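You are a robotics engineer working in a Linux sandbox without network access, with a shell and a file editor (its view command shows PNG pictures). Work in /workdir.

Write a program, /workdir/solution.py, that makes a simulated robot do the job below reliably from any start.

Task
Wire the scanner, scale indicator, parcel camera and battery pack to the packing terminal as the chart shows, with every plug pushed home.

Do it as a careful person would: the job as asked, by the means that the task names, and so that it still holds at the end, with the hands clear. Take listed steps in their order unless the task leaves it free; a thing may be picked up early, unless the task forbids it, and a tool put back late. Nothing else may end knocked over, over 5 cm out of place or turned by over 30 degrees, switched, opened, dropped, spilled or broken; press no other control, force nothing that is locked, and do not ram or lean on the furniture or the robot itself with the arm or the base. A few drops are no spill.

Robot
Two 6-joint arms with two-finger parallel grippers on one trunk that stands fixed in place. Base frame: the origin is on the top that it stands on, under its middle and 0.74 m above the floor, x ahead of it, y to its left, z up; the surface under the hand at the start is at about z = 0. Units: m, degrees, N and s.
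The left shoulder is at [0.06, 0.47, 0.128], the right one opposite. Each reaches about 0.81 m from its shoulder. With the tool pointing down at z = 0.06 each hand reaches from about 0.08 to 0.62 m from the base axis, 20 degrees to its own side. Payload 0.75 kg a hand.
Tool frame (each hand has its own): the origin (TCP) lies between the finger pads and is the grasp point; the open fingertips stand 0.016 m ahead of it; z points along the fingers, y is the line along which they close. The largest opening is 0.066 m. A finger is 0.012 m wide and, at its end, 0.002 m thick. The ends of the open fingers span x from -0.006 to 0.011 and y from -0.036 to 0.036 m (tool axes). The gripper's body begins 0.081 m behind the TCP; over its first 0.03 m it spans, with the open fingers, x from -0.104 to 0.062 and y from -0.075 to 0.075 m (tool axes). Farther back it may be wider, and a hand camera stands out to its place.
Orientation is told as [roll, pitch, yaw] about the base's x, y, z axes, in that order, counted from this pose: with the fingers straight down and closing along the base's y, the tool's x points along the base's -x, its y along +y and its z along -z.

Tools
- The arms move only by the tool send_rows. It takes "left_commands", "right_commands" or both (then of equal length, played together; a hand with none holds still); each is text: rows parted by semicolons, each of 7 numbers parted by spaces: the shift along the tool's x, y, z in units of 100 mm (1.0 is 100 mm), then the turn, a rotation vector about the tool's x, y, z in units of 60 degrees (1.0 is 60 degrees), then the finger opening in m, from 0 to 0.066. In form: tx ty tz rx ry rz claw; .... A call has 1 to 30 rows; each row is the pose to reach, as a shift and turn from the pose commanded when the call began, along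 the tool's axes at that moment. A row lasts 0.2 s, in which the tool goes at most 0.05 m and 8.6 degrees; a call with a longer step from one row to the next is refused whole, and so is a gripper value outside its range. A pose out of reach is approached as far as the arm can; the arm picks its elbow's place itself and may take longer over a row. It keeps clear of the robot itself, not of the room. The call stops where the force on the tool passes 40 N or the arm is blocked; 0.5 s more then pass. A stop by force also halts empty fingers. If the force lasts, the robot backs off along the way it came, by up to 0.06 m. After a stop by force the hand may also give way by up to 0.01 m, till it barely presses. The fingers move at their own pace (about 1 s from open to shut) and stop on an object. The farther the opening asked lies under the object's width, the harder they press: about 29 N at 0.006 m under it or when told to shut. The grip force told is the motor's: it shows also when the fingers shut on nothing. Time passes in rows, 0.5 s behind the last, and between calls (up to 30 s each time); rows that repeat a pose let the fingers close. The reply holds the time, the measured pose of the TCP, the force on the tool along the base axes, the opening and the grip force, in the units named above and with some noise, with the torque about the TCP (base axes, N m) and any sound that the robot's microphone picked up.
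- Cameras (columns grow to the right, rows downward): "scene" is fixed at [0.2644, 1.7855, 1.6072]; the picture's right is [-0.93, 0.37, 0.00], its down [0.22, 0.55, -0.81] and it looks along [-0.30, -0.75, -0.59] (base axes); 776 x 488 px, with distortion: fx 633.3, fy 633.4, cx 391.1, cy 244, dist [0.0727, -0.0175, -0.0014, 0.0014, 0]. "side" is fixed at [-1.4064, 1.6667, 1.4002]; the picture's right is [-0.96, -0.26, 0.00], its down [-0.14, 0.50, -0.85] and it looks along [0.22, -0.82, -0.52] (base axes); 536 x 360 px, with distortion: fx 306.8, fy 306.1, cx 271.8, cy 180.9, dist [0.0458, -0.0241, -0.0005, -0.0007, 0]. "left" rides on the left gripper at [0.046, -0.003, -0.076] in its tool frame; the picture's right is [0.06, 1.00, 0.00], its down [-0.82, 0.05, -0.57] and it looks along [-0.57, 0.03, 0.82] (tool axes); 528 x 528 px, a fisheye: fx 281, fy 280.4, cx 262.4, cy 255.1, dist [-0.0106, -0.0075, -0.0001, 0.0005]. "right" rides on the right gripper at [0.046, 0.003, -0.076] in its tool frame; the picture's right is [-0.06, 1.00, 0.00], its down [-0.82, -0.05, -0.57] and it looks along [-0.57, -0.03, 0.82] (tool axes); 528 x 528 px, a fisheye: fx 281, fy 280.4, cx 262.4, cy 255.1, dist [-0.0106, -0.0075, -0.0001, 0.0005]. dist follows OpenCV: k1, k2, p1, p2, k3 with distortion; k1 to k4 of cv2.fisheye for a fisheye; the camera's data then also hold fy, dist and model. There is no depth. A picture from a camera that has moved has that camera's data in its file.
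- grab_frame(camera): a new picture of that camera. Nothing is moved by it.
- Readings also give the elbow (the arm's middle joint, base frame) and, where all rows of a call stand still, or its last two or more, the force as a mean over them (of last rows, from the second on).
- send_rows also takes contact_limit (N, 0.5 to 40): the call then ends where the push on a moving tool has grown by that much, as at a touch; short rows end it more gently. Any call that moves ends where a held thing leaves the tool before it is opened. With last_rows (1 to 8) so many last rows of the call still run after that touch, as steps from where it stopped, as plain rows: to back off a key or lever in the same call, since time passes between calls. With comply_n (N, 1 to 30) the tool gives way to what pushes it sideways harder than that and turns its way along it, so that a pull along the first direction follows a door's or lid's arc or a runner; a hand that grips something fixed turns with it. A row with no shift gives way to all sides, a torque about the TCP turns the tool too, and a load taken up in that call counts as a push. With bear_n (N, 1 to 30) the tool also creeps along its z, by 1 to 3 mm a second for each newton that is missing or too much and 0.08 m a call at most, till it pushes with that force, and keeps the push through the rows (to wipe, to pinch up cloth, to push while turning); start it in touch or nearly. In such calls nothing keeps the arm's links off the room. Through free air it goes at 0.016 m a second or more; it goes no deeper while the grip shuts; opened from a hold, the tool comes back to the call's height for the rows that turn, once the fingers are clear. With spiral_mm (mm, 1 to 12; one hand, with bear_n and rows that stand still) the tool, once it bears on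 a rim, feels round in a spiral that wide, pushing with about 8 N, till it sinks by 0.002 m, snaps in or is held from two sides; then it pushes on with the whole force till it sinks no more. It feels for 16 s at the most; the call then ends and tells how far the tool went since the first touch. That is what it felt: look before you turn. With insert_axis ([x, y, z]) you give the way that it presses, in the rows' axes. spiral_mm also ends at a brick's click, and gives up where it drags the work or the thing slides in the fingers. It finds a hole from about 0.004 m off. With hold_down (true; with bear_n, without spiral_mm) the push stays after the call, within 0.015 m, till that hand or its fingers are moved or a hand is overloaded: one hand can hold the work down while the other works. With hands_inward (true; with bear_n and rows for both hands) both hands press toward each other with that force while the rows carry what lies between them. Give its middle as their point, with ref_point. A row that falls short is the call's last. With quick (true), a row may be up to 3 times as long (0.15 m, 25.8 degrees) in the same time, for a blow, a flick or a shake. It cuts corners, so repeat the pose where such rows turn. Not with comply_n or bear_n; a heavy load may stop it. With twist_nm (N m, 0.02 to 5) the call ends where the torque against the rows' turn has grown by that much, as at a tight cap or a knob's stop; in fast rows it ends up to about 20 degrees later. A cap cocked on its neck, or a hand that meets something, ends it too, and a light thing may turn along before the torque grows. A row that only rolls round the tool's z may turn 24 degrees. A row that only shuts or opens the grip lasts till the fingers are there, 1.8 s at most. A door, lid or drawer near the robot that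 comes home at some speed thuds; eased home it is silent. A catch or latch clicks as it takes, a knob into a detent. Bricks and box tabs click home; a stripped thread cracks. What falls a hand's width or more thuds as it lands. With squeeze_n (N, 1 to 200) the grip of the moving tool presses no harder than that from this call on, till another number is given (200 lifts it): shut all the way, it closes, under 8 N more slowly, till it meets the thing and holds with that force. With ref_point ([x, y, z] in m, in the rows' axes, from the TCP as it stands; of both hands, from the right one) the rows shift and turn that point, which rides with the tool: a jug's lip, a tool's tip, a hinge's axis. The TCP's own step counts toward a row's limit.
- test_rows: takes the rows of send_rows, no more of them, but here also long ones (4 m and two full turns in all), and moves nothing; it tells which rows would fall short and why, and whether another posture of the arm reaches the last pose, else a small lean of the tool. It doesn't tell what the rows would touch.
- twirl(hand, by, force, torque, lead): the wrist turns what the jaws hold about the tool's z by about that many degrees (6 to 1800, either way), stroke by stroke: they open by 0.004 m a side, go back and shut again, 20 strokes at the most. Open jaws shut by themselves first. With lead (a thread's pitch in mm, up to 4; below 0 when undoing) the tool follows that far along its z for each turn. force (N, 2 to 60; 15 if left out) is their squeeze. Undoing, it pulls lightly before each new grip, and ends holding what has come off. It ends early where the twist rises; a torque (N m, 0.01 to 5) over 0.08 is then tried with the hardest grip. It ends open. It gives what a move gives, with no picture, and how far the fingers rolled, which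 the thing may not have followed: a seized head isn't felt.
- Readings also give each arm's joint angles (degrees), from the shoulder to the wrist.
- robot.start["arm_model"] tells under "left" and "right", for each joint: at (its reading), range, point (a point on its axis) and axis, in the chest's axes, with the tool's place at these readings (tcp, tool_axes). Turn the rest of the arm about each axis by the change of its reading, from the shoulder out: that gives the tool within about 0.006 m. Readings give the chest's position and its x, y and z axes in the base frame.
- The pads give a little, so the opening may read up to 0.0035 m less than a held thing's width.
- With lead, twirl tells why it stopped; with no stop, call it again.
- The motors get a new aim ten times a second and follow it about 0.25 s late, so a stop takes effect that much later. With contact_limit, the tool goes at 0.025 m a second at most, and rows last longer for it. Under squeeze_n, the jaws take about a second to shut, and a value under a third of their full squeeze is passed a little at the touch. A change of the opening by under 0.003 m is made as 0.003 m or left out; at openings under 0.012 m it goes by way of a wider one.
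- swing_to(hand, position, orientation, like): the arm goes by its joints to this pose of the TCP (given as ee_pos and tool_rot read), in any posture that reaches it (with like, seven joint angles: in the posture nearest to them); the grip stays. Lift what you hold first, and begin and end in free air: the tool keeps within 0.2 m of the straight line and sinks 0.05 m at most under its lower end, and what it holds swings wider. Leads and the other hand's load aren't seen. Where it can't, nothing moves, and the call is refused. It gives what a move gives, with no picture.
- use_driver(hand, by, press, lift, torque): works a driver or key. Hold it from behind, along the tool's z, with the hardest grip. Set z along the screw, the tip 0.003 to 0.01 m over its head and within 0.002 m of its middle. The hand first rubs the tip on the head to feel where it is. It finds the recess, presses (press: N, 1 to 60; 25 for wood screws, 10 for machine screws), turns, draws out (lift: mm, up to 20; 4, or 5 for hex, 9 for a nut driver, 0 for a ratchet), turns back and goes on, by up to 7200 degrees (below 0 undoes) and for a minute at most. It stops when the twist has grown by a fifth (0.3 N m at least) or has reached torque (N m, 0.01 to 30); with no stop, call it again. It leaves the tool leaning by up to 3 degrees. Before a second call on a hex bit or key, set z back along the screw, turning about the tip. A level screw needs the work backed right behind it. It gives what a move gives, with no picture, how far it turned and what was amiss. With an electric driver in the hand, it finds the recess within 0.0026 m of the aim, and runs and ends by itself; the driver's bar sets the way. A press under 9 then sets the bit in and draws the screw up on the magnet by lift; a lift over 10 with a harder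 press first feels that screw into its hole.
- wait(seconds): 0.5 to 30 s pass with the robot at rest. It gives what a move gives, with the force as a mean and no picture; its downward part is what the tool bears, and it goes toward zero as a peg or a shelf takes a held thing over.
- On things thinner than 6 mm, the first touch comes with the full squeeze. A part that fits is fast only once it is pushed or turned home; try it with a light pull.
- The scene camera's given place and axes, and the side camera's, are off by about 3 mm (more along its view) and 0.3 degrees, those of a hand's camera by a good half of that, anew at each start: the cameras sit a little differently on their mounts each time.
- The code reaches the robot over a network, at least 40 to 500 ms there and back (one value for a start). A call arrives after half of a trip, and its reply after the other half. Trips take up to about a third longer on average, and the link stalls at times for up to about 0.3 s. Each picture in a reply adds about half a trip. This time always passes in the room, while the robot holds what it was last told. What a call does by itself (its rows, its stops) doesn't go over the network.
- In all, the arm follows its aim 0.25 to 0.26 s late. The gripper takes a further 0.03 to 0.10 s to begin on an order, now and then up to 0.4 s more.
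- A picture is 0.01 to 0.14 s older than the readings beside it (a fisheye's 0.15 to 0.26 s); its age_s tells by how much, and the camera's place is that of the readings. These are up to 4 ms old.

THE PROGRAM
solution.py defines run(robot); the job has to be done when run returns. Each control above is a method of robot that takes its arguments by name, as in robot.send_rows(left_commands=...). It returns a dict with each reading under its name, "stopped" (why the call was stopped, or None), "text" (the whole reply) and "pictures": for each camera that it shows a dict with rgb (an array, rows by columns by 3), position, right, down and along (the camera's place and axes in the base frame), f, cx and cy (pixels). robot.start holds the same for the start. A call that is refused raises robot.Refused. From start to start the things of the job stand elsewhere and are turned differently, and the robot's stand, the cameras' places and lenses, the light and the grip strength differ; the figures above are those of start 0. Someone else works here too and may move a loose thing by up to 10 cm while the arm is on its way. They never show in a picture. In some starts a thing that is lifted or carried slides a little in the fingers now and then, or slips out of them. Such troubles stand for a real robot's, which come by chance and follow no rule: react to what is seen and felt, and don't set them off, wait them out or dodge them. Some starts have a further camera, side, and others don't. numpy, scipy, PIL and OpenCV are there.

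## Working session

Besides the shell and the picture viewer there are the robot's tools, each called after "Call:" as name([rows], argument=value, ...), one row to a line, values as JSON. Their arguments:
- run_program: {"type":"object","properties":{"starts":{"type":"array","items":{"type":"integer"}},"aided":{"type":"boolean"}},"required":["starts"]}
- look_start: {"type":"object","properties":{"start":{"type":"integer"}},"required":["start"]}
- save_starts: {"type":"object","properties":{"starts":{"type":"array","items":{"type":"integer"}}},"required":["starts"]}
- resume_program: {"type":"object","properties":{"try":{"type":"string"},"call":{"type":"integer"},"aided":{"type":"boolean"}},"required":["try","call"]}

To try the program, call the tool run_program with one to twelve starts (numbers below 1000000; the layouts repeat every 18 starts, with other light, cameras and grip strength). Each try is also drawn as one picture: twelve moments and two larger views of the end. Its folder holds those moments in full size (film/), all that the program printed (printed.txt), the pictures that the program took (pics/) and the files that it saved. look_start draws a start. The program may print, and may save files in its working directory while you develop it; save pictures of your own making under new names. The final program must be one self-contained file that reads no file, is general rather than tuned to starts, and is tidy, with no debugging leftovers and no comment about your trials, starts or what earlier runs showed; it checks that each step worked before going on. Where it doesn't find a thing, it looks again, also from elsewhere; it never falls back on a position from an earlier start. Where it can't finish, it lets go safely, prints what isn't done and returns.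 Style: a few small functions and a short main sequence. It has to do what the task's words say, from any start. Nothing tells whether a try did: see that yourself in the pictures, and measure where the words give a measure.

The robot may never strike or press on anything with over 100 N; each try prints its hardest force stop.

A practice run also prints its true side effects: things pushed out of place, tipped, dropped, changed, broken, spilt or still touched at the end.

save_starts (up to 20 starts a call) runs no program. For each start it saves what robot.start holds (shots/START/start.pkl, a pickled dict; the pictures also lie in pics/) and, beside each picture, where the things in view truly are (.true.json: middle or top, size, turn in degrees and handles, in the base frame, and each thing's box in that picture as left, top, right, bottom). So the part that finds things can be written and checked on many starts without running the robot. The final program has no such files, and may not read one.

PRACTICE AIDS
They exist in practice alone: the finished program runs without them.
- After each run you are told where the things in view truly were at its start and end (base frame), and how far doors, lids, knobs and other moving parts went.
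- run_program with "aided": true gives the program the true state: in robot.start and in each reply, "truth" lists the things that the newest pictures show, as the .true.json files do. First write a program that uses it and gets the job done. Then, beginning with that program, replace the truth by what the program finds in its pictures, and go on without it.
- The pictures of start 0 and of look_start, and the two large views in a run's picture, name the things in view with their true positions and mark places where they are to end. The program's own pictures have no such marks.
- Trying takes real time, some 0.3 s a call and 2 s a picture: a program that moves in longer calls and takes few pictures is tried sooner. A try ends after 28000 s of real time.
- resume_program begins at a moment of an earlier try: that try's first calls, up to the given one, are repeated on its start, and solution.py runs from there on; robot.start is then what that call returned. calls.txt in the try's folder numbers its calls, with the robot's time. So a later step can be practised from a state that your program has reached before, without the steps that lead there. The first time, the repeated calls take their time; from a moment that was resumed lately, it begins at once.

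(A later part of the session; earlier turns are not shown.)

```bash
cd /workdir; ls; ls dev; wc -l dev/*.py; cat dev/core.py
```

```text
dev
pics
runs
shots
solution.py
start0
view
__pycache__
a1.py
a2.py
a3.py
a4.py
a5.py
a6.py
ba.pkl
ba.py
ba2.pkl
colstat.py
core.py
init.pkl
kin1.py
lib.py
mont.py
montage0.py
replay.py
row.py
sag.py
tex.py
tips.py
tips2.py
truths.py
   10 dev/a1.py
   20 dev/a2.py
   14 dev/a3.py
   23 dev/a4.py
   14 dev/a5.py
   14 dev/a6.py
   40 dev/ba.py
   18 dev/colstat.py
  356 dev/core.py
   30 dev/kin1.py
   71 dev/lib.py
   13 dev/mont.py
   16 dev/montage0.py
   32 dev/replay.py
  104 dev/row.py
   23 dev/sag.py
   23 dev/tex.py
   12 dev/tips.py
   17 dev/tips2.py
   10 dev/truths.py
  860 total
from functools import lru_cache

import cv2
import numpy as np
from scipy.spatial.transform import Rotation

MM, DEG = 0.001, np.pi / 180
DOWN = np.diag([-1.0, 1.0, -1.0])
SOCKET_Z = 30 * MM
LABELS = [  # text, y, z, letter height (mm), +1 for light print and -1 for dark
    ("DATA", 264.3, 46.7, 8.65, -1), ("SCANNER", 264.8, 10.7, 8.47, -1),
    ("DATA", 164.6, 46.7, 8.65, -1), ("SCALE", 164.9, 10.75, 8.47, -1),
    ("SCALE", 75.0, 46.8, 8.25, 1), ("SCANNER", 25.0, 46.8, 5.61, 1),
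    ("POWER", -25.1, 46.85, 7.43, 1), ("CAMERA", -74.8, 46.9, 6.42, 1),
    ("PACKING TERMINAL", -0.2, 10.75, 8.48, 1),
    ("DATA", -165.0, 46.75, 8.65, -1), ("CAMERA", -164.8, 10.8, 8.47, -1),
    ("OUTPUT", -264.7, 46.8, 6.84, 1), ("BATTERY", -265.0, 10.85, 8.7, 1)]
MOUTHS = [  # y, width, height (mm), round, rimmed
    (265, 13.2, 5.5, 0, 0), (165, 4.6, 4.6, 1, 0), (75, 5.4, 5.4, 1, 1), (25, 14.0, 6.5, 0, 1),
    (-25, 7.4, 7.4, 1, 1), (-75, 13.7, 10.0, 0, 1), (-165, 13.0, 9.3, 0, 0), (-265, 7.4, 7.4, 1, 1)]
GLYPHS = {  # advance, left and right end of the ink, where a capital is 1409 high
    "A": (1479, 51, 1425), "B": (1479, 137, 1386), "C": (1479, 84, 1423), "D": (1479, 137, 1393),
    "E": (1366, 137, 1286), "G": (1593, 84, 1467), "I": (569, 137, 432), "K": (1479, 137, 1460),
    "L": (1251, 137, 1188), "M": (1706, 137, 1569), "N": (1479, 137, 1341), "O": (1593, 84, 1507),
    "P": (1366, 137, 1296), "R": (1479, 137, 1437), "S": (1366, 59, 1286), "T": (1251, 23, 1229),
    "U": (1479, 123, 1353), "W": (1933, 2, 1931), "Y": (1366, 35, 1333), " ": (569, 0, 0)}
KERNING = {"AT": -152, "TA": -152, "PA": -152, "RY": -76}
INK_STEP = 0.06 * MM


# ---------------------------------------------------------------- poses and cameras

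def frame(position=(0, 0, 0), rotation=np.eye(3)):
    pose = np.eye(4)
    pose[:3, :3], pose[:3, 3] = rotation, position
    return pose


def inverse(pose):
    return frame(-pose[:3, :3].T @ pose[:3, 3], pose[:3, :3].T)


def turn(vector):
    return cv2.Rodrigues(np.asarray(vector, float))[0]


def step(twist):
    """The pose that a shift and a rotation vector lead to."""
    return frame(twist[:3], turn(twist[3:]))


def between(a, b):
    """Shift and rotation vector from pose a to pose b, in a's axes."""
    d = inverse(a) @ b
    return np.r_[d[:3, 3], Rotation.from_matrix(d[:3, :3]).as_rotvec()]


def apply(pose, points):
    return np.asarray(points) @ pose[:3, :3].T + pose[:3, 3]


def square(columns):
    u, _, vt = np.linalg.svd(np.transpose(columns))
    return u @ vt


def tool_pose(position, angles):
    return frame(position, Rotation.from_euler("xyz", angles, degrees=True).as_matrix() @ DOWN)


def slopes(function, x, delta=1e-6):
    """A function's value and its Jacobian at x."""
    value = function(x)
    return value, np.array([(function(x + d) - value) / delta for d in np.eye(len(x)) * delta]).T


class View:
    """A fisheye picture of a hand camera; pose is where the camera is held to be."""

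    def __init__(self, picture):
        self.rgb = picture["rgb"].astype(np.float32)
        self.grey = self.rgb.mean(2)
        self.focal = np.array([picture["f"], picture["fy"]])
        self.centre = np.array([picture["cx"], picture["cy"]])
        self.bend = np.r_[np.asarray(picture["dist"])[::-1], 1.0]
        self.pose = frame(picture["position"], square([picture[k] for k in ("right", "down", "along")]))

    def project(self, points, pose=None):
        pose = self.pose if pose is None else pose
        p = (np.asarray(points) - pose[:3, 3]) @ pose[:3, :3]
        radius = np.hypot(p[..., 0], p[..., 1]) + 1e-12
        angle = np.arctan2(radius, p[..., 2])
        scale = angle * np.polyval(self.bend, angle ** 2) / radius
        return p[..., :2] * scale[..., None] * self.focal + self.centre

    def shows(self, pixels):
        size = self.grey.shape[0]
        return ((np.linalg.norm(pixels - size / 2, axis=-1) < 0.53 * size)
                & (pixels.min(-1) > 4) & (pixels.max(-1) < size - 5))

    @staticmethod
    def sample(image, pixels):
        return cv2.remap(image, pixels.astype(np.float32), None, cv2.INTER_CUBIC)


# ---------------------------------------------------------------- print on the device fronts

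def letter_strokes(letter):
    sheet = np.zeros((400, 400), np.uint8)
    cv2.putText(sheet, letter, (40, 340), cv2.FONT_HERSHEY_SIMPLEX, 12, 255, 1)
    points = np.argwhere(sheet)[:, ::-1]
    return (points - (points.min(0) + points.max(0)) / 2) / np.maximum(np.ptp(points, axis=0), 1)


def draw_word(text, height):
    """A word in bold type, centred in its picture, and each letter's ends from that centre."""
    unit = height / 1409
    starts = np.cumsum([0] + [GLYPHS[c][0] + KERNING.get(text[i:i + 2], 0) for i, c in enumerate(text)])
    ends = np.array([np.add(GLYPHS[c][1:], x) for c, x in zip(text, starts)]) * unit
    ends -= (ends[0, 0] + ends[-1, 1]) / 2
    half = (np.array([ends[-1, 1], height / 2]) / INK_STEP + 100).astype(int)
    sheet = np.zeros(2 * half[::-1] + 1, np.float32)
    for letter, (left, right) in zip(text, ends):
        if letter != " ":
            size = [max(right - left - 295 * unit, 0), (1209 if letter in "CGOS" else 1169) * unit]
            at = np.round((letter_strokes(letter) * size + [(left + right) / 2, 0]) / INK_STEP + half)
            sheet[at[:, 1].astype(int), at[:, 0].astype(int)] = 1
    pen = [int(width * unit / INK_STEP) | 1 for width in (290, 240)]
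    return cv2.dilate(sheet, cv2.getStructuringElement(cv2.MORPH_ELLIPSE, pen)), ends


class Mark:
    """A patch of a device front whose place in the row's frame is known."""

    def __init__(self, ink, y, z, size, offset=0.0):
        self.ink, self.size, self.offset = ink, np.array(size), offset
        self.point = np.array([0, y - offset, z])

    @lru_cache(None)
    def template(self, grain):
        width, height = (self.size / grain).astype(int) | 1
        across, down = np.meshgrid(np.arange(width) - width // 2, np.arange(height) - height // 2)
        at = np.dstack([across * grain + self.offset, down * grain]) / INK_STEP
        soft = cv2.GaussianBlur(self.ink, (0, 0), 0.9 * grain / INK_STEP)
        return View.sample(soft, at + np.array(self.ink.shape[::-1]) // 2)

    def find(self, view, reach, least):
        """The pixel at which the mark shows within reach of its expected place, or None."""
        pixels = view.project(self.point + np.array([[0, 0, 0], [0, MM, 0], [0, 0, MM]]))
        seen_grain = MM / np.sqrt(abs(np.linalg.det(pixels[1:] - pixels[0])) + 1e-9)
        if not view.shows(pixels[0]) or seen_grain > 1.6 * MM:
            return None
        grain = (0.3 if seen_grain < 0.42 * MM else 0.5 if seen_grain < 0.8 * MM else 0.8) * MM
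        template, spare = self.template(grain), int(reach / grain) + 2
        front = front_picture(view, self.point, np.array(template.shape) // 2 + spare, grain)
        score, shift = summit(cv2.matchTemplate(front, template, cv2.TM_CCOEFF_NORMED))
        return view.project(self.point - np.r_[0, shift] * grain) if score > least else None


@lru_cache(None)
def marks(whole_words):
    """The labels as whole words, or in pairs of letters together with the sockets' mouths."""
    found = []
    for text, y, z, height, sign in LABELS:
        ink, ends = draw_word(text, height * MM)
        for part in np.array_split(ends, 1 if whole_words else len(text) // 2):
            left, right = part[0, 0], part[-1, 1]
            size = (right - left + 2 * MM, (height + 4) * MM)
            found.append(Mark(ink * sign, y * MM, z * MM, size, (left + right) / 2))
    across, down = np.meshgrid(*[np.arange(-250, 251) * INK_STEP / MM] * 2)
    for y, width, height, is_round, rimmed in [] if whole_words else MOUTHS:
        out = (np.hypot(across, down) - width / 2 if is_round
               else np.maximum(abs(across) - width / 2, abs(down) - height / 2))
        ink = (abs(out) < 0.4) * 1.0 if rimmed else (out < 0) * -1.0
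        found.append(Mark(ink.astype(np.float32), y * MM, SOCKET_Z, ((width + 5) * MM, (height + 5) * MM)))
    return found


def front_picture(view, middle, half, grain):
    """The plane of the device fronts seen square on, half = (rows, columns) round its middle."""
    across, down = np.meshgrid(np.arange(-half[1], half[1] + 1), np.arange(-half[0], half[0] + 1))
    return view.sample(view.grey, view.project(middle - np.dstack([0 * down, across, down]) * grain))


def summit(scores):
    """The best score and its place from the map's middle, to a fraction of a cell."""
    _, best, _, (i, j) = cv2.minMaxLoc(scores)
    if not (0 < i < scores.shape[1] - 1 and 0 < j < scores.shape[0] - 1):
        return 0.0, np.zeros(2)
    fraction = [(a - c) / (2 * (a - 2 * b + c) - 1e-9) for a, b, c in (scores[j, i - 1:i + 2], scores[j - 1:j + 2, i])]
    return best, np.add([i, j], fraction) - np.array(scores.shape[::-1]) // 2


def fit_camera(view, prior, spread, pairs, noise):
    """Fits the view's pose to (point, pixel) pairs; gives its covariance and the pairs that agree."""
    points, pixels = (np.array(side) for side in zip(*pairs))
    twist, belief = between(prior, view.pose), np.linalg.inv(spread)
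    for scale in np.geomspace(8, 2 * noise, 9):
        miss, jacobian = slopes(lambda t: (view.project(points, prior @ step(t)) - pixels).ravel(), twist)
        distance = np.hypot(miss[::2], miss[1::2])
        weight = np.repeat((2 / scale) ** 2 / (1 + (distance / scale) ** 2) ** 2, 2)
        information = belief + (jacobian.T * weight) @ jacobian
        twist = twist - np.linalg.solve(information, jacobian.T @ (weight * miss) + belief @ twist)
    view.pose = prior @ step(twist)
    return np.linalg.inv(information), int((distance < 4 * noise).sum())


def register(view, spread):
    """Corrects the view's pose by the print that it shows; gives the covariance and the marks used."""
    prior, left, agreed = view.pose, spread, 0
    doubt = 3 * np.sqrt(np.trace(spread[:3, :3]) + 0.02 * np.trace(spread[3:, 3:]))
    stages = [(True, min(doubt, 25 * MM), 0.55, 1.0)] if doubt > 8 * MM else []
    for whole_words, reach, least, noise in stages + [(False, 5 * MM, 0.75, 0.4), (False, 1.5 * MM, 0.78, 0.2)]:
        pairs = [(mark.point, mark.find(view, reach, least)) for mark in marks(whole_words)]
        pairs = [pair for pair in pairs if pair[1] is not None]
        left, agreed = fit_camera(view, prior, spread, pairs, noise) if pairs else (spread, 0)
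    if agreed < 3:
        view.pose, left, agreed = prior, spread, 0
    return left, agreed


# ---------------------------------------------------------------- arm geometry and calibration

class Chain:
    """Kinematics of one arm in the base frame, with joint angles in radians."""

    def __init__(self, model, chest):
        self.used = [i for i, axis in enumerate(model["axis"]) if any(axis)]
        axes = np.array(model["axis"])[self.used]
        self.axes = axes / np.linalg.norm(axes, axis=1)[:, None]
        self.points = np.array(model["point"])[self.used] + chest
        self.zero = np.array(model["at"])[self.used] * DEG
        self.limits = np.array(model["range"])[self.used].T * DEG
        self.home = frame(np.add(model["tcp"], chest), square(model["tool_axes"]))

    def links(self, joints):
        poses = [np.eye(4)]
        for axis, point, angle in zip(self.axes, self.points, joints - self.zero):
            rotation = turn(axis * angle)
            poses.append(poses[-1] @ frame(point - rotation @ point, rotation))
        return np.array(poses[1:])

    def forward(self, joints):
        return self.links(joints)[-1] @ self.home

    def jacobian(self, joints, point=(0, 0, 0)):
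        """Motion of a point of the tool for each joint: shift and turn in the base's axes."""
        links = self.links(joints)
        axes = np.einsum("jab,jb->ja", links[:, :3, :3], self.axes)
        pivots = np.einsum("jab,jb->ja", links[:, :3, :3], self.points) + links[:, :3, 3]
        return np.hstack([np.cross(axes, apply(links[-1] @ self.home, point) - pivots), axes]).T

    def solve(self, goal, joints):
        """The joints nearest to the given ones that reach the goal, and whether they do."""
        weights = np.array([1, 1, 1, 0.1, 0.1, 0.1])
        for _ in range(40):
            pose = self.forward(joints)
            miss = (between(pose, goal).reshape(2, 3) @ pose[:3, :3].T).ravel() * weights
            if abs(miss).max() < 2e-6:
                break
            jacobian = self.jacobian(joints) * weights[:, None]
            change = np.linalg.solve(jacobian.T @ jacobian + 1e-5 * np.eye(6), jacobian.T @ miss)
            joints = joints + change / max(1, abs(change).max() / 0.3)
        return joints, abs(miss).max() < 0.2 * MM

    def match(self, pose, joints):
        """The coarsely read joints, refined by the finely read pose."""
        weights = np.array([1, 1, 1, 0.1, 0.1, 0.1]) / (0.1 * MM)
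        now = self.forward(joints)
        miss = (between(now, pose).reshape(2, 3) @ now[:3, :3].T).ravel() * weights
        jacobian = self.jacobian(joints) * weights[:, None]
        return joints + np.linalg.solve(jacobian.T @ jacobian + np.eye(6) / (0.1 * DEG) ** 2, jacobian.T @ miss)


class Calibration:
    """Kalman filter for the row's place and for how far each arm truly is from its readings."""

    ROW = [15 * MM, 15 * MM, 3 * DEG]
    ARM = np.r_[[1.3 * DEG] * 6, 1.5 * DEG, 2 * DEG, [1.0 * MM] * 3, [0.2 * DEG] * 3, [1.5 * MM] * 3]
    PLAY = np.r_[[0.4 * MM] * 3, [0.2 * DEG] * 3]

    def __init__(self):
        spread = np.r_[self.ROW, self.ARM, self.PLAY, self.ARM, self.PLAY]
        self.state, self.covariance = np.zeros(len(spread)), np.diag(spread ** 2)
        size = len(self.ARM) + len(self.PLAY)
        self.slots = {hand: np.r_[0:3, 3 + i * size:3 + (i + 1) * size] for i, hand in enumerate(("left", "right"))}

    def row(self):
        return step(np.r_[self.state[:2], 0, 0, 0, self.state[2]])

    def tool(self, arm, joints, values=None):
        """The tool's true pose in the row's frame at these joint readings."""
        v = self.state[self.slots[arm.hand]] if values is None else values
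        true = joints + v[3:9]
        true[1:3] += v[9:11] * arm.chain.jacobian(joints)[2, 1:3]
        row = step(np.r_[v[:2], 0, 0, 0, v[2]] - np.r_[v[17:20], 0, 0, 0])
        return inverse(row) @ arm.chain.forward(true) @ step(v[20:26])

    def mount(self, arm, values=None):
        v = self.state[self.slots[arm.hand]] if values is None else values
        return arm.mount @ step(v[11:17])

    def loosen(self, arm, travel):
        """The unmodelled part of the error changes as the arm moves."""
        play, kept = self.slots[arm.hand][-6:], np.exp(-0.05 - travel / (60 * MM))
        self.state[play] *= kept
        self.covariance[play] *= kept
        self.covariance[:, play] *= kept
        self.covariance[play, play] += (1 - kept ** 2) * self.PLAY ** 2

    def expect(self, arm):
        slots = self.slots[arm.hand]

        def camera(values):
            return self.tool(arm, arm.joints, values) @ self.mount(arm, values)

        pose = camera(self.state[slots])
        gain = np.zeros((6, len(self.state)))
        gain[:, slots] = slopes(lambda values: between(pose, camera(values)), self.state[slots])[1]
        return pose, gain, gain @ self.covariance @ gain.T

    def update(self, arm, view):
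        """Places the view in the row's frame and learns from it; gives the marks that it showed."""
        view.pose, gain, spread = self.expect(arm)
        prior = view.pose
        left, agreed = register(view, spread)
        blend = self.covariance @ gain.T @ np.linalg.inv(spread)
        self.state += blend @ between(prior, view.pose)
        self.covariance -= blend @ (spread - left) @ blend.T
        return agreed


def row_guesses(view):
    """Places (x, y) of the row in the base frame at which single labels show in the view, best first."""
    grain, guesses = 1.0 * MM, []
    camera = view.pose[:3, 3]
    for x in camera[0] + np.geomspace(0.1, 0.45, 22):
        middle = np.array([x, camera[1], SOCKET_Z])
        front = front_picture(view, middle, (60, 300), grain)
        for mark in marks(True):
            score, (across, down) = summit(cv2.matchTemplate(front, mark.template(grain), cv2.TM_CCOEFF_NORMED))
            if score > 0.55 and abs(middle[2] - down * grain - mark.point[2]) < 25 * MM:
                guesses.append((score, x, middle[1] - across * grain - mark.point[1]))
    return [guess[1:] for guess in sorted(guesses, reverse=True)]


def find_row(calibration, arm, view):
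    """Sets the row's place to the guess that most of the print agrees with; tells if that is enough."""
    tried = []
    for guess in row_guesses(view):
        if len(tried) < 12 and all(np.hypot(*np.subtract(guess, other)) > 20 * MM for _, other in tried):
            calibration.state[:2] = guess
            view.pose, _, spread = calibration.expect(arm)
            tried.append((register(view, spread)[1], guess))
    agreed, calibration.state[:2] = max(tried, default=(0, (0, 0)))
    return agreed >= 9 and calibration.update(arm, view) >= 9
```

```bash
cd /workdir; cat dev/replay.py; cat dev/lib.py; cat solution.py; cat dev/mont.py; cat dev/truths.py
```

```text
import sys; sys.path.insert(0,'/workdir/dev')
from core import *
import pickle,time
np.set_printoptions(precision=2,suppress=True,linewidth=220,sign=' ')
class A:
    def __init__(s,st,h):
        s.hand=h; s.chain=Chain(st['arm_model'][h],st['chest position'])
        s.mount=inverse(tool_pose(st[h+'_ee_pos'],st[h+'_tool_rot']))@View(st['pictures'][h]).pose
        s.read(st)
    def read(s,r):
        s.seen=tool_pose(r[s.hand+'_ee_pos'],r[s.hand+'_tool_rot'])
        s.joints=s.chain.match(s.seen,np.array(r[s.hand+'_joint angles'])[s.chain.used]*DEG)
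def replay(f,verbose=True,row=None):
    L=pickle.load(open(f,'rb')); st=L[0][2]; arms={h:A(st,h) for h in('left','right')}; cal=Calibration(); out=[]; first=True
    for i,(n,k,r) in enumerate(L):
        if 'clock' in r:
            for a in arms.values():
                old=a.seen; a.read(r); d=between(old,a.seen); cal.loosen(a,np.linalg.norm(d[:3])+.1*np.linalg.norm(d[3:]))
        if n=='grab_frame':
            a=arms[k['camera']]; v=View(r['pictures'][a.hand]); t=time.time(); X=inverse(a.seen)@v.pose
            if first:
                first=False
                if row: cal.state[:2]=row
                else: print(find_row(cal,a,v),cal.state[:3],time.time()-t)
            pr=cal.expect(a)[0]; m=cal.update(a,v); d=between(pr,v.pose); dx=between(a.mount,X)
            if verbose: print(i,a.hand[0],k['tag'],m,d[:3]/MM,d[3:]/DEG,cal.state[:3]/[MM,MM,DEG],'mount',dx[:3]/MM,round(time.time()-t,2))
            out.append((i,k['tag'],a.hand,v,cal.row(),r.get('truth')))
    return out,cal
if __name__=='__main__':
    out,cal=replay(sys.argv[1],row=(.415,.07) if len(sys.argv)>2 else None)
    for h in cal.slots:
        v=cal.state[cal.slots[h]]; print(v[3:11]/DEG,v[11:14]/MM,v[14:17]/DEG,v[17:20]/MM)
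import numpy as np, pickle, cv2
from scipy.spatial.transform import Rotation as Rot
R0=np.diag([-1.,1,-1])
def rot(rpy): return Rot.from_euler('xyz',rpy,degrees=True).as_matrix()@R0
def rpy(R): return Rot.from_matrix(R@R0).as_euler('xyz',degrees=True)
def T(R=np.eye(3),p=(0,0,0)):
    M=np.eye(4); M[:3,:3]=R; M[:3,3]=p; return M
def inv(M): return T(M[:3,:3].T,-M[:3,:3].T@M[:3,3])
def pose(p,o): return T(rot(o),p)
def expm(v): return T(Rot.from_rotvec(v[3:]).as_matrix(),v[:3])
def logm(M): return np.r_[M[:3,3],Rot.from_matrix(M[:3,:3]).as_rotvec()]
def ap(M,P): return np.asarray(P)@M[:3,:3].T+M[:3,3]
def camT(p):
    R=np.c_[p['right'],p['down'],p['along']]; u,_,vt=np.linalg.svd(R)
    return T(u@vt,p['position'])
def proj(p,C,P):
    Q=(np.asarray(P)-C[:3,3])@C[:3,:3]
    r=np.hypot(Q[...,0],Q[...,1])+1e-12; th=np.arctan2(r,Q[...,2]); t2=th*th; k=p['dist']
    d=th*(1+t2*(k[0]+t2*(k[1]+t2*(k[2]+t2*k[3]))))/r
    return np.stack([p['f']*d*Q[...,0]+p['cx'],p['fy']*d*Q[...,1]+p['cy']],-1)
def rays(p,C,uv):
    uv=np.asarray(uv,float); x=(uv[...,0]-p['cx'])/p['f']; y=(uv[...,1]-p['cy'])/p['fy']
    d=np.hypot(x,y)+1e-12; th=d.copy(); k=p['dist']
    for _ in range(6):
        t2=th*th; th=d/(1+t2*(k[0]+t2*(k[1]+t2*(k[2]+t2*k[3]))))
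    s=np.sin(th)/d
    return np.stack([x*s,y*s,np.cos(th)],-1)@C[:3,:3].T
def read(r,h): return pose(r[h+'_ee_pos'],r[h+'_tool_rot'])
def fk(model,q,chest=(0,0,0.128)):
    M=np.eye(4)
    for j in range(7):
        a=np.array(model['axis'][j],float)
        if not a.any(): continue
        a/=np.linalg.norm(a)
        R=Rot.from_rotvec(a*np.radians(q[j]-model['at'][j])).as_matrix(); p=np.array(model['point'][j])
        M=M@T(R,p-R@p)
    u,_,vt=np.linalg.svd(np.array(model['tool_axes']).T)
    return T(p=chest)@M@T(u@vt,model['tcp'])
class Rec:
    def __init__(s,robot):
        s.r=robot; s.log=[('start',{},robot.start)]; s.cmd={}; s.last=robot.start; s.w={'left':.066,'right':.066}
    def call(s,name,tag='',**k):
        r=getattr(s.r,name)(**k); s.log.append((name,dict(k,tag=tag,cmd={h:c.copy() for h,c in s.cmd.items()}),r))
        if 'clock' in r: s.last=r
        return r
    def swing(s,h,p,o,tag=''):
        s.cmd[h]=pose(p,o)
        return s.call('swing_to',tag,hand=h,position=list(map(float,p)),orientation=list(map(float,o)))
    def move(s,h,goal,w=None,step=0.04,hold=0,tag='',**k):
        if w is not None: s.w[h]=w
        d=logm(inv(s.cmd[h])@goal)
        n=int(max(1,np.ceil(np.linalg.norm(d[:3])/step),np.ceil(np.degrees(np.linalg.norm(d[3:]))/8)))
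        rows=[np.r_[d[:3]*10*min(i,n)/n,np.degrees(d[3:])/60*min(i,n)/n,s.w[h]] for i in range(1,n+1+hold)]
        s.cmd[h]=goal.copy()
        return s.call('send_rows',tag,**{h+'_commands':';'.join(' '.join(f'{v:.6f}' for v in r) for r in rows)},**k)
    def pic(s,h,tag=''): return s.call('grab_frame',tag,camera=h)
    def save(s): pickle.dump(s.log,open('log.pkl','wb'))
J6=[0,1,3,4,5,6]
def jac(model,q):
    M=fk(model,q); J=np.zeros((6,6))
    for i,j in enumerate(J6):
        q2=np.array(q,float); q2[j]+=1e-3; M2=fk(model,q2)
        J[:,i]=np.r_[M2[:3,3]-M[:3,3],Rot.from_matrix(M2[:3,:3]@M[:3,:3].T).as_rotvec()]/1e-3
    return J
def ik(model,goal,q):
    q=np.array(q,float)
    for _ in range(20):
        M=fk(model,q); e=np.r_[goal[:3,3]-M[:3,3],Rot.from_matrix(goal[:3,:3]@M[:3,:3].T).as_rotvec()]
        if np.abs(e).max()<1e-7: break
        q[J6]+=np.clip(np.linalg.solve(jac(model,q),e),-10,10)
    return q
import sys; sys.path.insert(0,'/workdir/dev')
from lib import *
def run(robot):
    R=Rec(robot); AM=robot.start['arm_model']
    R.swing('right',[0.3,-0.33,0.25],[0,0,0])
    h='left'
    R.swing(h,[0.33,0.12,0.12],[0,-30,0])
    R.move(h,pose([0.35,0.08,0.075],[0,-35,0]),w=0.018)
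    q=ik(AM[h],R.cmd[h],R.last[h+'_joint angles']); q0=q.copy()
    d=np.array([1,-1,0,1,1,1,1])*0.2
    for s in [1]*14+[-1]*20+[1]*14:
        q=q+d*s; R.move(h,fk(AM[h],q),tag='step'); R.pic(h,'step')
    rng=np.random.default_rng(1)
    for k in range(8):
        q=q0+rng.uniform(-2,2,7)*[1,.3,0,1,1,1,1]
        R.move(h,fk(AM[h],q),tag='pre')
        amp=np.array([1.0,1.5,0,1.5,1,.7,1])*[1,-1,0,1,1,1,1]
        rows=[]
        for a in [0,1,1,-.8,-.8,.62,.62,-.46,-.46,.32,.32,-.2,-.2,.1,.1,0]:
            e=logm(inv(R.cmd[h])@fk(AM[h],q0+a*amp)); rows.append(np.r_[e[:3]*10,np.degrees(e[3:])/60,.018])
        R.cmd[h]=fk(AM[h],q0)
        R.call('send_rows','dither',left_commands=';'.join(' '.join(f'{v:.6f}' for v in r) for r in rows)); R.pic(h,'dither')
    R.move(h,pose([0.30,0.08,0.10],[0,-30,0]),w=0.066)
    for (x,y,yaw) in ((0.353,0.295,-29),(0.33,0.21,3),(0.314,0.041,-26)):
        for dy,pit,z in ((0,-30,0.055),(25,-20,0.06),(-30,-10,0.06),(0,10,0.07)):
            R.move(h,pose([x,y,z],[0,pit,yaw+dy])); R.pic(h,'plug')
    R.swing('left',[0.3,0.33,0.25],[0,0,0]); h='right'
    R.swing(h,[0.28,-0.15,0.12],[0,-30,0])
    for (x,y,yaw) in ((0.327,-0.2,35),(0.277,-0.129,35),(0.276,-0.036,-26)):
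        for dy,pit,z in ((0,-30,0.055),(25,-20,0.06),(-30,-10,0.06),(0,10,0.07)):
            R.move(h,pose([x,y,z],[0,pit,yaw+dy])); R.pic(h,'plug')
    R.save()
import sys,cv2,numpy as np
# mont.py out cols scale gamma files...
out,cols,sc,g=sys.argv[1],int(sys.argv[2]),float(sys.argv[3]),float(sys.argv[4])
ims=[]
for f in sys.argv[5:]:
    im=cv2.imread(f)
    if 'left' in f or 'right' in f: im=im[::-1,::-1].copy()
    im=(255*(im/255.)**g).astype(np.uint8)
    im=cv2.resize(im,None,fx=sc,fy=sc,interpolation=cv2.INTER_CUBIC)
    cv2.putText(im,f.split('/')[-1][:-4],(5,20),0,0.6,(0,255,255),2)
    ims.append(im)
while len(ims)%cols: ims.append(ims[0]*0)
cv2.imwrite(out,np.vstack([np.hstack(ims[i:i+cols]) for i in range(0,len(ims),cols)]))
import json,glob
names=set()
for s in range(18):
    th={}
    for f in glob.glob(f'shots/{s}/pics/*.true.json'):
        for t in json.load(open(f))['things']:
            th[(t['name'],tuple(t['centre']))]=t
            names.add(t['name'])
    print(s, ' | '.join(f"{t['name'][0]} {t['centre'][0]:.3f} {t['centre'][1]:.3f} {t['centre'][2]:.3f} {t.get('yaw')+90:.0f}" for k,t in sorted(th.items()) if 'plug' in t['name'] or 'chart' in t['name']))
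print(names)
```

```bash
cd /workdir; python dev/truths.py; ls runs/004_start0 runs/004_start0/pics | head -30; ls runs/004_start0/pics | tail -30; ls view
```

```text
0 b 0.276 -0.036 0.007 -26 | b 0.314 0.041 0.007 -26 | r 0.277 -0.129 0.007 35 | r 0.327 -0.200 0.007 35 | w 0.330 0.210 0.006 3 | w 0.335 0.124 0.006 3 | w 0.633 0.001 0.165 2 | y 0.353 0.295 0.006 -29 | y 0.395 0.370 0.006 -29
1 b 0.425 -0.064 0.007 -9 | b 0.439 0.021 0.007 -9 | r 0.346 -0.133 0.007 6 | r 0.356 -0.218 0.007 6 | w 0.340 0.154 0.006 34 | w 0.388 0.082 0.006 37 | y 0.326 0.237 0.006 -27 | y 0.365 0.313 0.006 -27
2 b 0.380 -0.058 0.007 -1 | b 0.383 0.028 0.007 -2 | r 0.374 -0.019 0.007 4 | r 0.383 -0.104 0.007 6 | w 0.413 0.179 0.006 8 | w 0.425 0.094 0.006 8 | y 0.375 0.274 0.006 -15 | y 0.397 0.357 0.006 -15
3 b 0.416 0.067 0.007 20 | b 0.446 -0.014 0.007 20 | r 0.329 -0.105 0.007 14 | r 0.350 -0.189 0.007 14 | w 0.342 0.129 0.006 -28 | w 0.391 0.194 0.006 -29 | w 0.686 0.011 0.165 -1 | y 0.374 0.340 0.006 17 | y 0.399 0.259 0.006 16
4 b 0.338 -0.034 0.007 -15 | b 0.361 0.049 0.007 -15 | r 0.402 -0.147 0.007 -17 | r 0.427 -0.064 0.007 -17 | w 0.408 0.125 0.006 -22 | w 0.439 0.205 0.006 -21 | y 0.293 0.143 0.006 -24 | y 0.329 0.221 0.006 -22
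5 b 0.409 0.131 0.007 11 | b 0.446 0.051 0.007 18 | r 0.399 -0.061 0.007 7 | r 0.410 -0.146 0.007 7 | w 0.348 0.175 0.006 7 | w 0.362 0.081 0.006 12 | y 0.399 0.379 0.006 -12 | y 0.417 0.463 0.006 -12
6 b 0.394 0.117 0.007 30 | b 0.436 0.042 0.007 30 | r 0.395 -0.027 0.007 34 | r 0.443 -0.098 0.007 34 | w 0.364 0.180 0.006 -30 | w 0.408 0.255 0.006 -30 | y 0.274 0.199 0.006 -11 | y 0.290 0.283 0.006 -12
7 b 0.364 -0.030 0.007 -21 | b 0.395 0.050 0.007 -21 | r 0.443 -0.185 0.007 17 | r 0.468 -0.267 0.007 17 | w 0.362 0.113 0.006 0 | w 0.363 0.199 0.006 0 | w 0.668 0.071 0.165 -3 | y 0.406 0.289 0.006 -20 | y 0.436 0.369 0.006 -20
8 b 0.404 -0.060 0.007 -12 | b 0.421 0.025 0.007 -12 | r 0.411 -0.112 0.007 21 | r 0.442 -0.192 0.007 21 | w 0.353 0.070 0.006 0 | w 0.353 0.156 0.006 0 | y 0.396 0.324 0.006 23 | y 0.430 0.245 0.006 23
9 b 0.393 0.230 0.007 3 | b 0.397 0.144 0.007 3 | r 0.319 -0.077 0.007 -33 | r 0.365 -0.004 0.007 -33 | w 0.356 0.181 0.006 0 | w 0.356 0.267 0.006 0 | y 0.387 0.320 0.006 -35 | y 0.437 0.391 0.006 -35
10 b 0.354 0.071 0.007 -18 | b 0.381 0.153 0.007 -18 | r 0.399 -0.005 0.007 -27 | r 0.438 0.072 0.007 -27 | w 0.377 0.228 0.006 -8 | w 0.390 0.314 0.006 -8 | y 0.387 0.375 0.006 -21 | y 0.418 0.456 0.006 -21
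11 b 0.359 -0.061 0.007 -11 | b 0.376 0.023 0.007 -11 | r 0.391 -0.115 0.007 25 | r 0.428 -0.193 0.007 25 | w 0.345 0.086 0.006 -21 | w 0.375 0.167 0.006 -21 | y 0.387 0.284 0.006 -3 | y 0.392 0.370 0.006 -3
12 b 0.381 0.061 0.007 9 | b 0.389 -0.022 0.007 4 | r 0.356 -0.208 0.007 -19 | r 0.383 -0.126 0.007 -19 | w 0.338 0.184 0.006 27 | w 0.361 0.101 0.006 27 | y 0.379 0.347 0.006 29 | y 0.421 0.272 0.006 29
13 b 0.401 -0.016 0.007 -8 | b 0.414 0.069 0.007 -8 | r 0.363 -0.094 0.007 32 | r 0.409 -0.167 0.007 32 | w 0.378 0.127 0.006 -11 | w 0.394 0.211 0.006 -11 | y 0.399 0.356 0.006 2 | y 0.402 0.270 0.006 2
14 b 0.398 0.035 0.007 22 | b 0.429 -0.045 0.007 22 | r 0.289 -0.101 0.007 -1 | r 0.290 -0.015 0.007 -1 | w 0.379 0.192 0.006 3 | w 0.383 0.107 0.006 3 | w 0.674 0.146 0.165 -1 | y 0.400 0.323 0.006 35 | y 0.449 0.252 0.006 35
15 b 0.409 0.032 0.007 0 | b 0.409 0.118 0.007 0 | r 0.394 -0.095 0.007 -1 | r 0.395 -0.009 0.007 -1 | w 0.415 0.072 0.006 -2 | w 0.418 0.158 0.006 -2 | y 0.282 0.238 0.006 15 | y 0.304 0.155 0.006 15
16 b 0.402 -0.019 0.007 -7 | b 0.412 0.067 0.007 -8 | r 0.411 -0.069 0.007 21 | r 0.441 -0.149 0.007 21 | w 0.383 0.192 0.006 31 | w 0.427 0.118 0.006 31 | w 0.679 0.105 0.165 -3 | y 0.287 0.304 0.006 15 | y 0.309 0.221 0.006 15
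17 b 0.309 0.042 0.007 -15 | b 0.333 0.125 0.007 -16 | r 0.370 -0.037 0.007 -14 | r 0.389 0.047 0.007 -14 | w 0.327 0.308 0.006 7 | w 0.338 0.223 0.006 7 | y 0.356 0.445 0.006 6 | y 0.366 0.360 0.006 6
{'green ink bottle', 'white lead', 'yellow plug', 'white plug', 'long divider strip', 'yellow lead', 'blue lead', 'red lead', 'ink carton', 'red plug', 'ink carton leaflet', 'wiring chart', 'short divider strip', 'strip stand', 'blue ink bottle', 'blue plug'}
runs/004_start0:
calls.txt
film
film.png
log.pkl
pics
printed.txt
solution.py

runs/004_start0/pics:
000_left.json
000_left.png
000_right.json
000_right.png
000_scene.json
000_scene.png
000_side.json
000_side.png
006_left.json
006_left.png
008_left.json
008_left.png
010_left.json
010_left.png
012_left.json
012_left.png
014_left.json
014_left.png
016_left.json
016_left.png
163_left.json
163_left.png
165_left.json
165_left.png
167_left.json
167_left.png
172_right.json
172_right.png
174_right.json
174_right.png
177_right.json
177_right.png
179_right.json
179_right.png
181_right.json
181_right.png
183_right.json
183_right.png
186_right.json
186_right.png
188_right.json
188_right.png
190_right.json
190_right.png
192_right.json
192_right.png
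195_right.json
195_right.png
197_right.json
197_right.png
a.png
m0.png
m1.png
m2.png
```

View /workdir/start0/pics/000_scene.png

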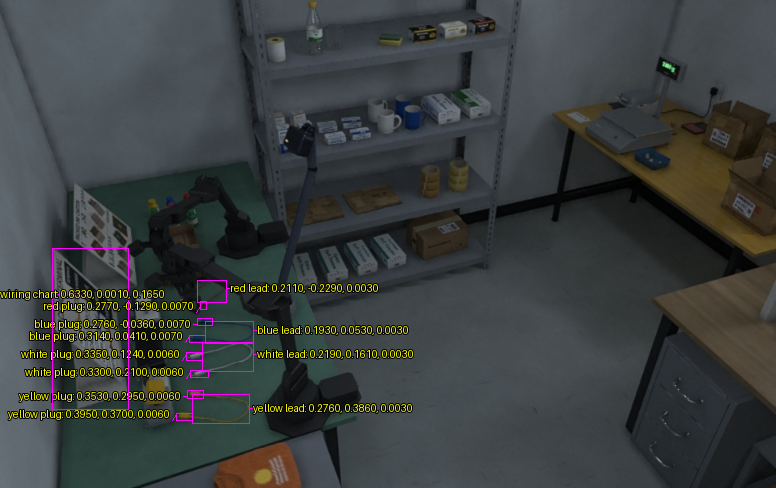

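```bash
cd /workdir; ls runs/004_start0/pics/*.png | tr '\n' ' '; python dev/mont.py view/p1.png 3 1.0 0.8 runs/004_start0/pics/{163_left,165_left,167_left,172_right,181_right,190_right}.png
```

```text
runs/004_start0/pics/000_left.png runs/004_start0/pics/000_right.png runs/004_start0/pics/000_scene.png runs/004_start0/pics/000_side.png runs/004_start0/pics/006_left.png runs/004_start0/pics/008_left.png runs/004_start0/pics/010_left.png runs/004_start0/pics/012_left.png runs/004_start0/pics/014_left.png runs/004_start0/pics/016_left.png runs/004_start0/pics/019_left.png runs/004_start0/pics/021_left.png runs/004_start0/pics/023_left.png runs/004_start0/pics/025_left.png runs/004_start0/pics/027_left.png runs/004_start0/pics/030_left.png runs/004_start0/pics/032_left.png runs/004_start0/pics/034_left.png runs/004_start0/pics/036_left.png runs/004_start0/pics/038_left.png runs/004_start0/pics/040_left.png runs/004_start0/pics/043_left.png runs/004_start0/pics/045_left.png runs/004_start0/pics/047_left.png runs/004_start0/pics/049_left.png runs/004_start0/pics/051_left.png runs/004_start0/pics/054_left.png runs/004_start0/pics/056_left.png runs/004_start0/pics/058_left.png runs/004_start0/pics/060_left.png runs/004_start0/pics/062_left.png runs/004_start0/pics/065_left.png runs/004_start0/pics/067_left.png runs/004_start0/pics/069_left.png runs/004_start0/pics/071_left.png runs/004_start0/pics/073_left.png runs/004_start0/pics/076_left.png runs/004_start0/pics/078_left.png runs/004_start0/pics/080_left.png runs/004_start0/pics/082_left.png runs/004_start0/pics/084_left.png runs/004_start0/pics/086_left.png runs/004_start0/pics/089_left.png runs/004_start0/pics/091_left.png runs/004_start0/pics/093_left.png runs/004_start0/pics/095_left.png runs/004_start0/pics/097_left.png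 runs/004_start0/pics/100_left.png runs/004_start0/pics/102_left.png runs/004_start0/pics/104_left.png runs/004_start0/pics/106_left.png runs/004_start0/pics/108_left.png runs/004_start0/pics/112_left.png runs/004_start0/pics/116_left.png runs/004_start0/pics/120_left.png runs/004_start0/pics/123_left.png runs/004_start0/pics/127_left.png runs/004_start0/pics/131_left.png runs/004_start0/pics/134_left.png runs/004_start0/pics/138_left.png runs/004_start0/pics/142_left.png runs/004_start0/pics/144_left.png runs/004_start0/pics/147_left.png runs/004_start0/pics/149_left.png runs/004_start0/pics/151_left.png runs/004_start0/pics/154_left.png runs/004_start0/pics/156_left.png runs/004_start0/pics/158_left.png runs/004_start0/pics/161_left.png runs/004_start0/pics/163_left.png runs/004_start0/pics/165_left.png runs/004_start0/pics/167_left.png runs/004_start0/pics/172_right.png runs/004_start0/pics/174_right.png runs/004_start0/pics/177_right.png runs/004_start0/pics/179_right.png runs/004_start0/pics/181_right.png runs/004_start0/pics/183_right.png runs/004_start0/pics/186_right.png runs/004_start0/pics/188_right.png runs/004_start0/pics/190_right.png runs/004_start0/pics/192_right.png runs/004_start0/pics/195_right.png runs/004_start0/pics/197_right.png 
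```

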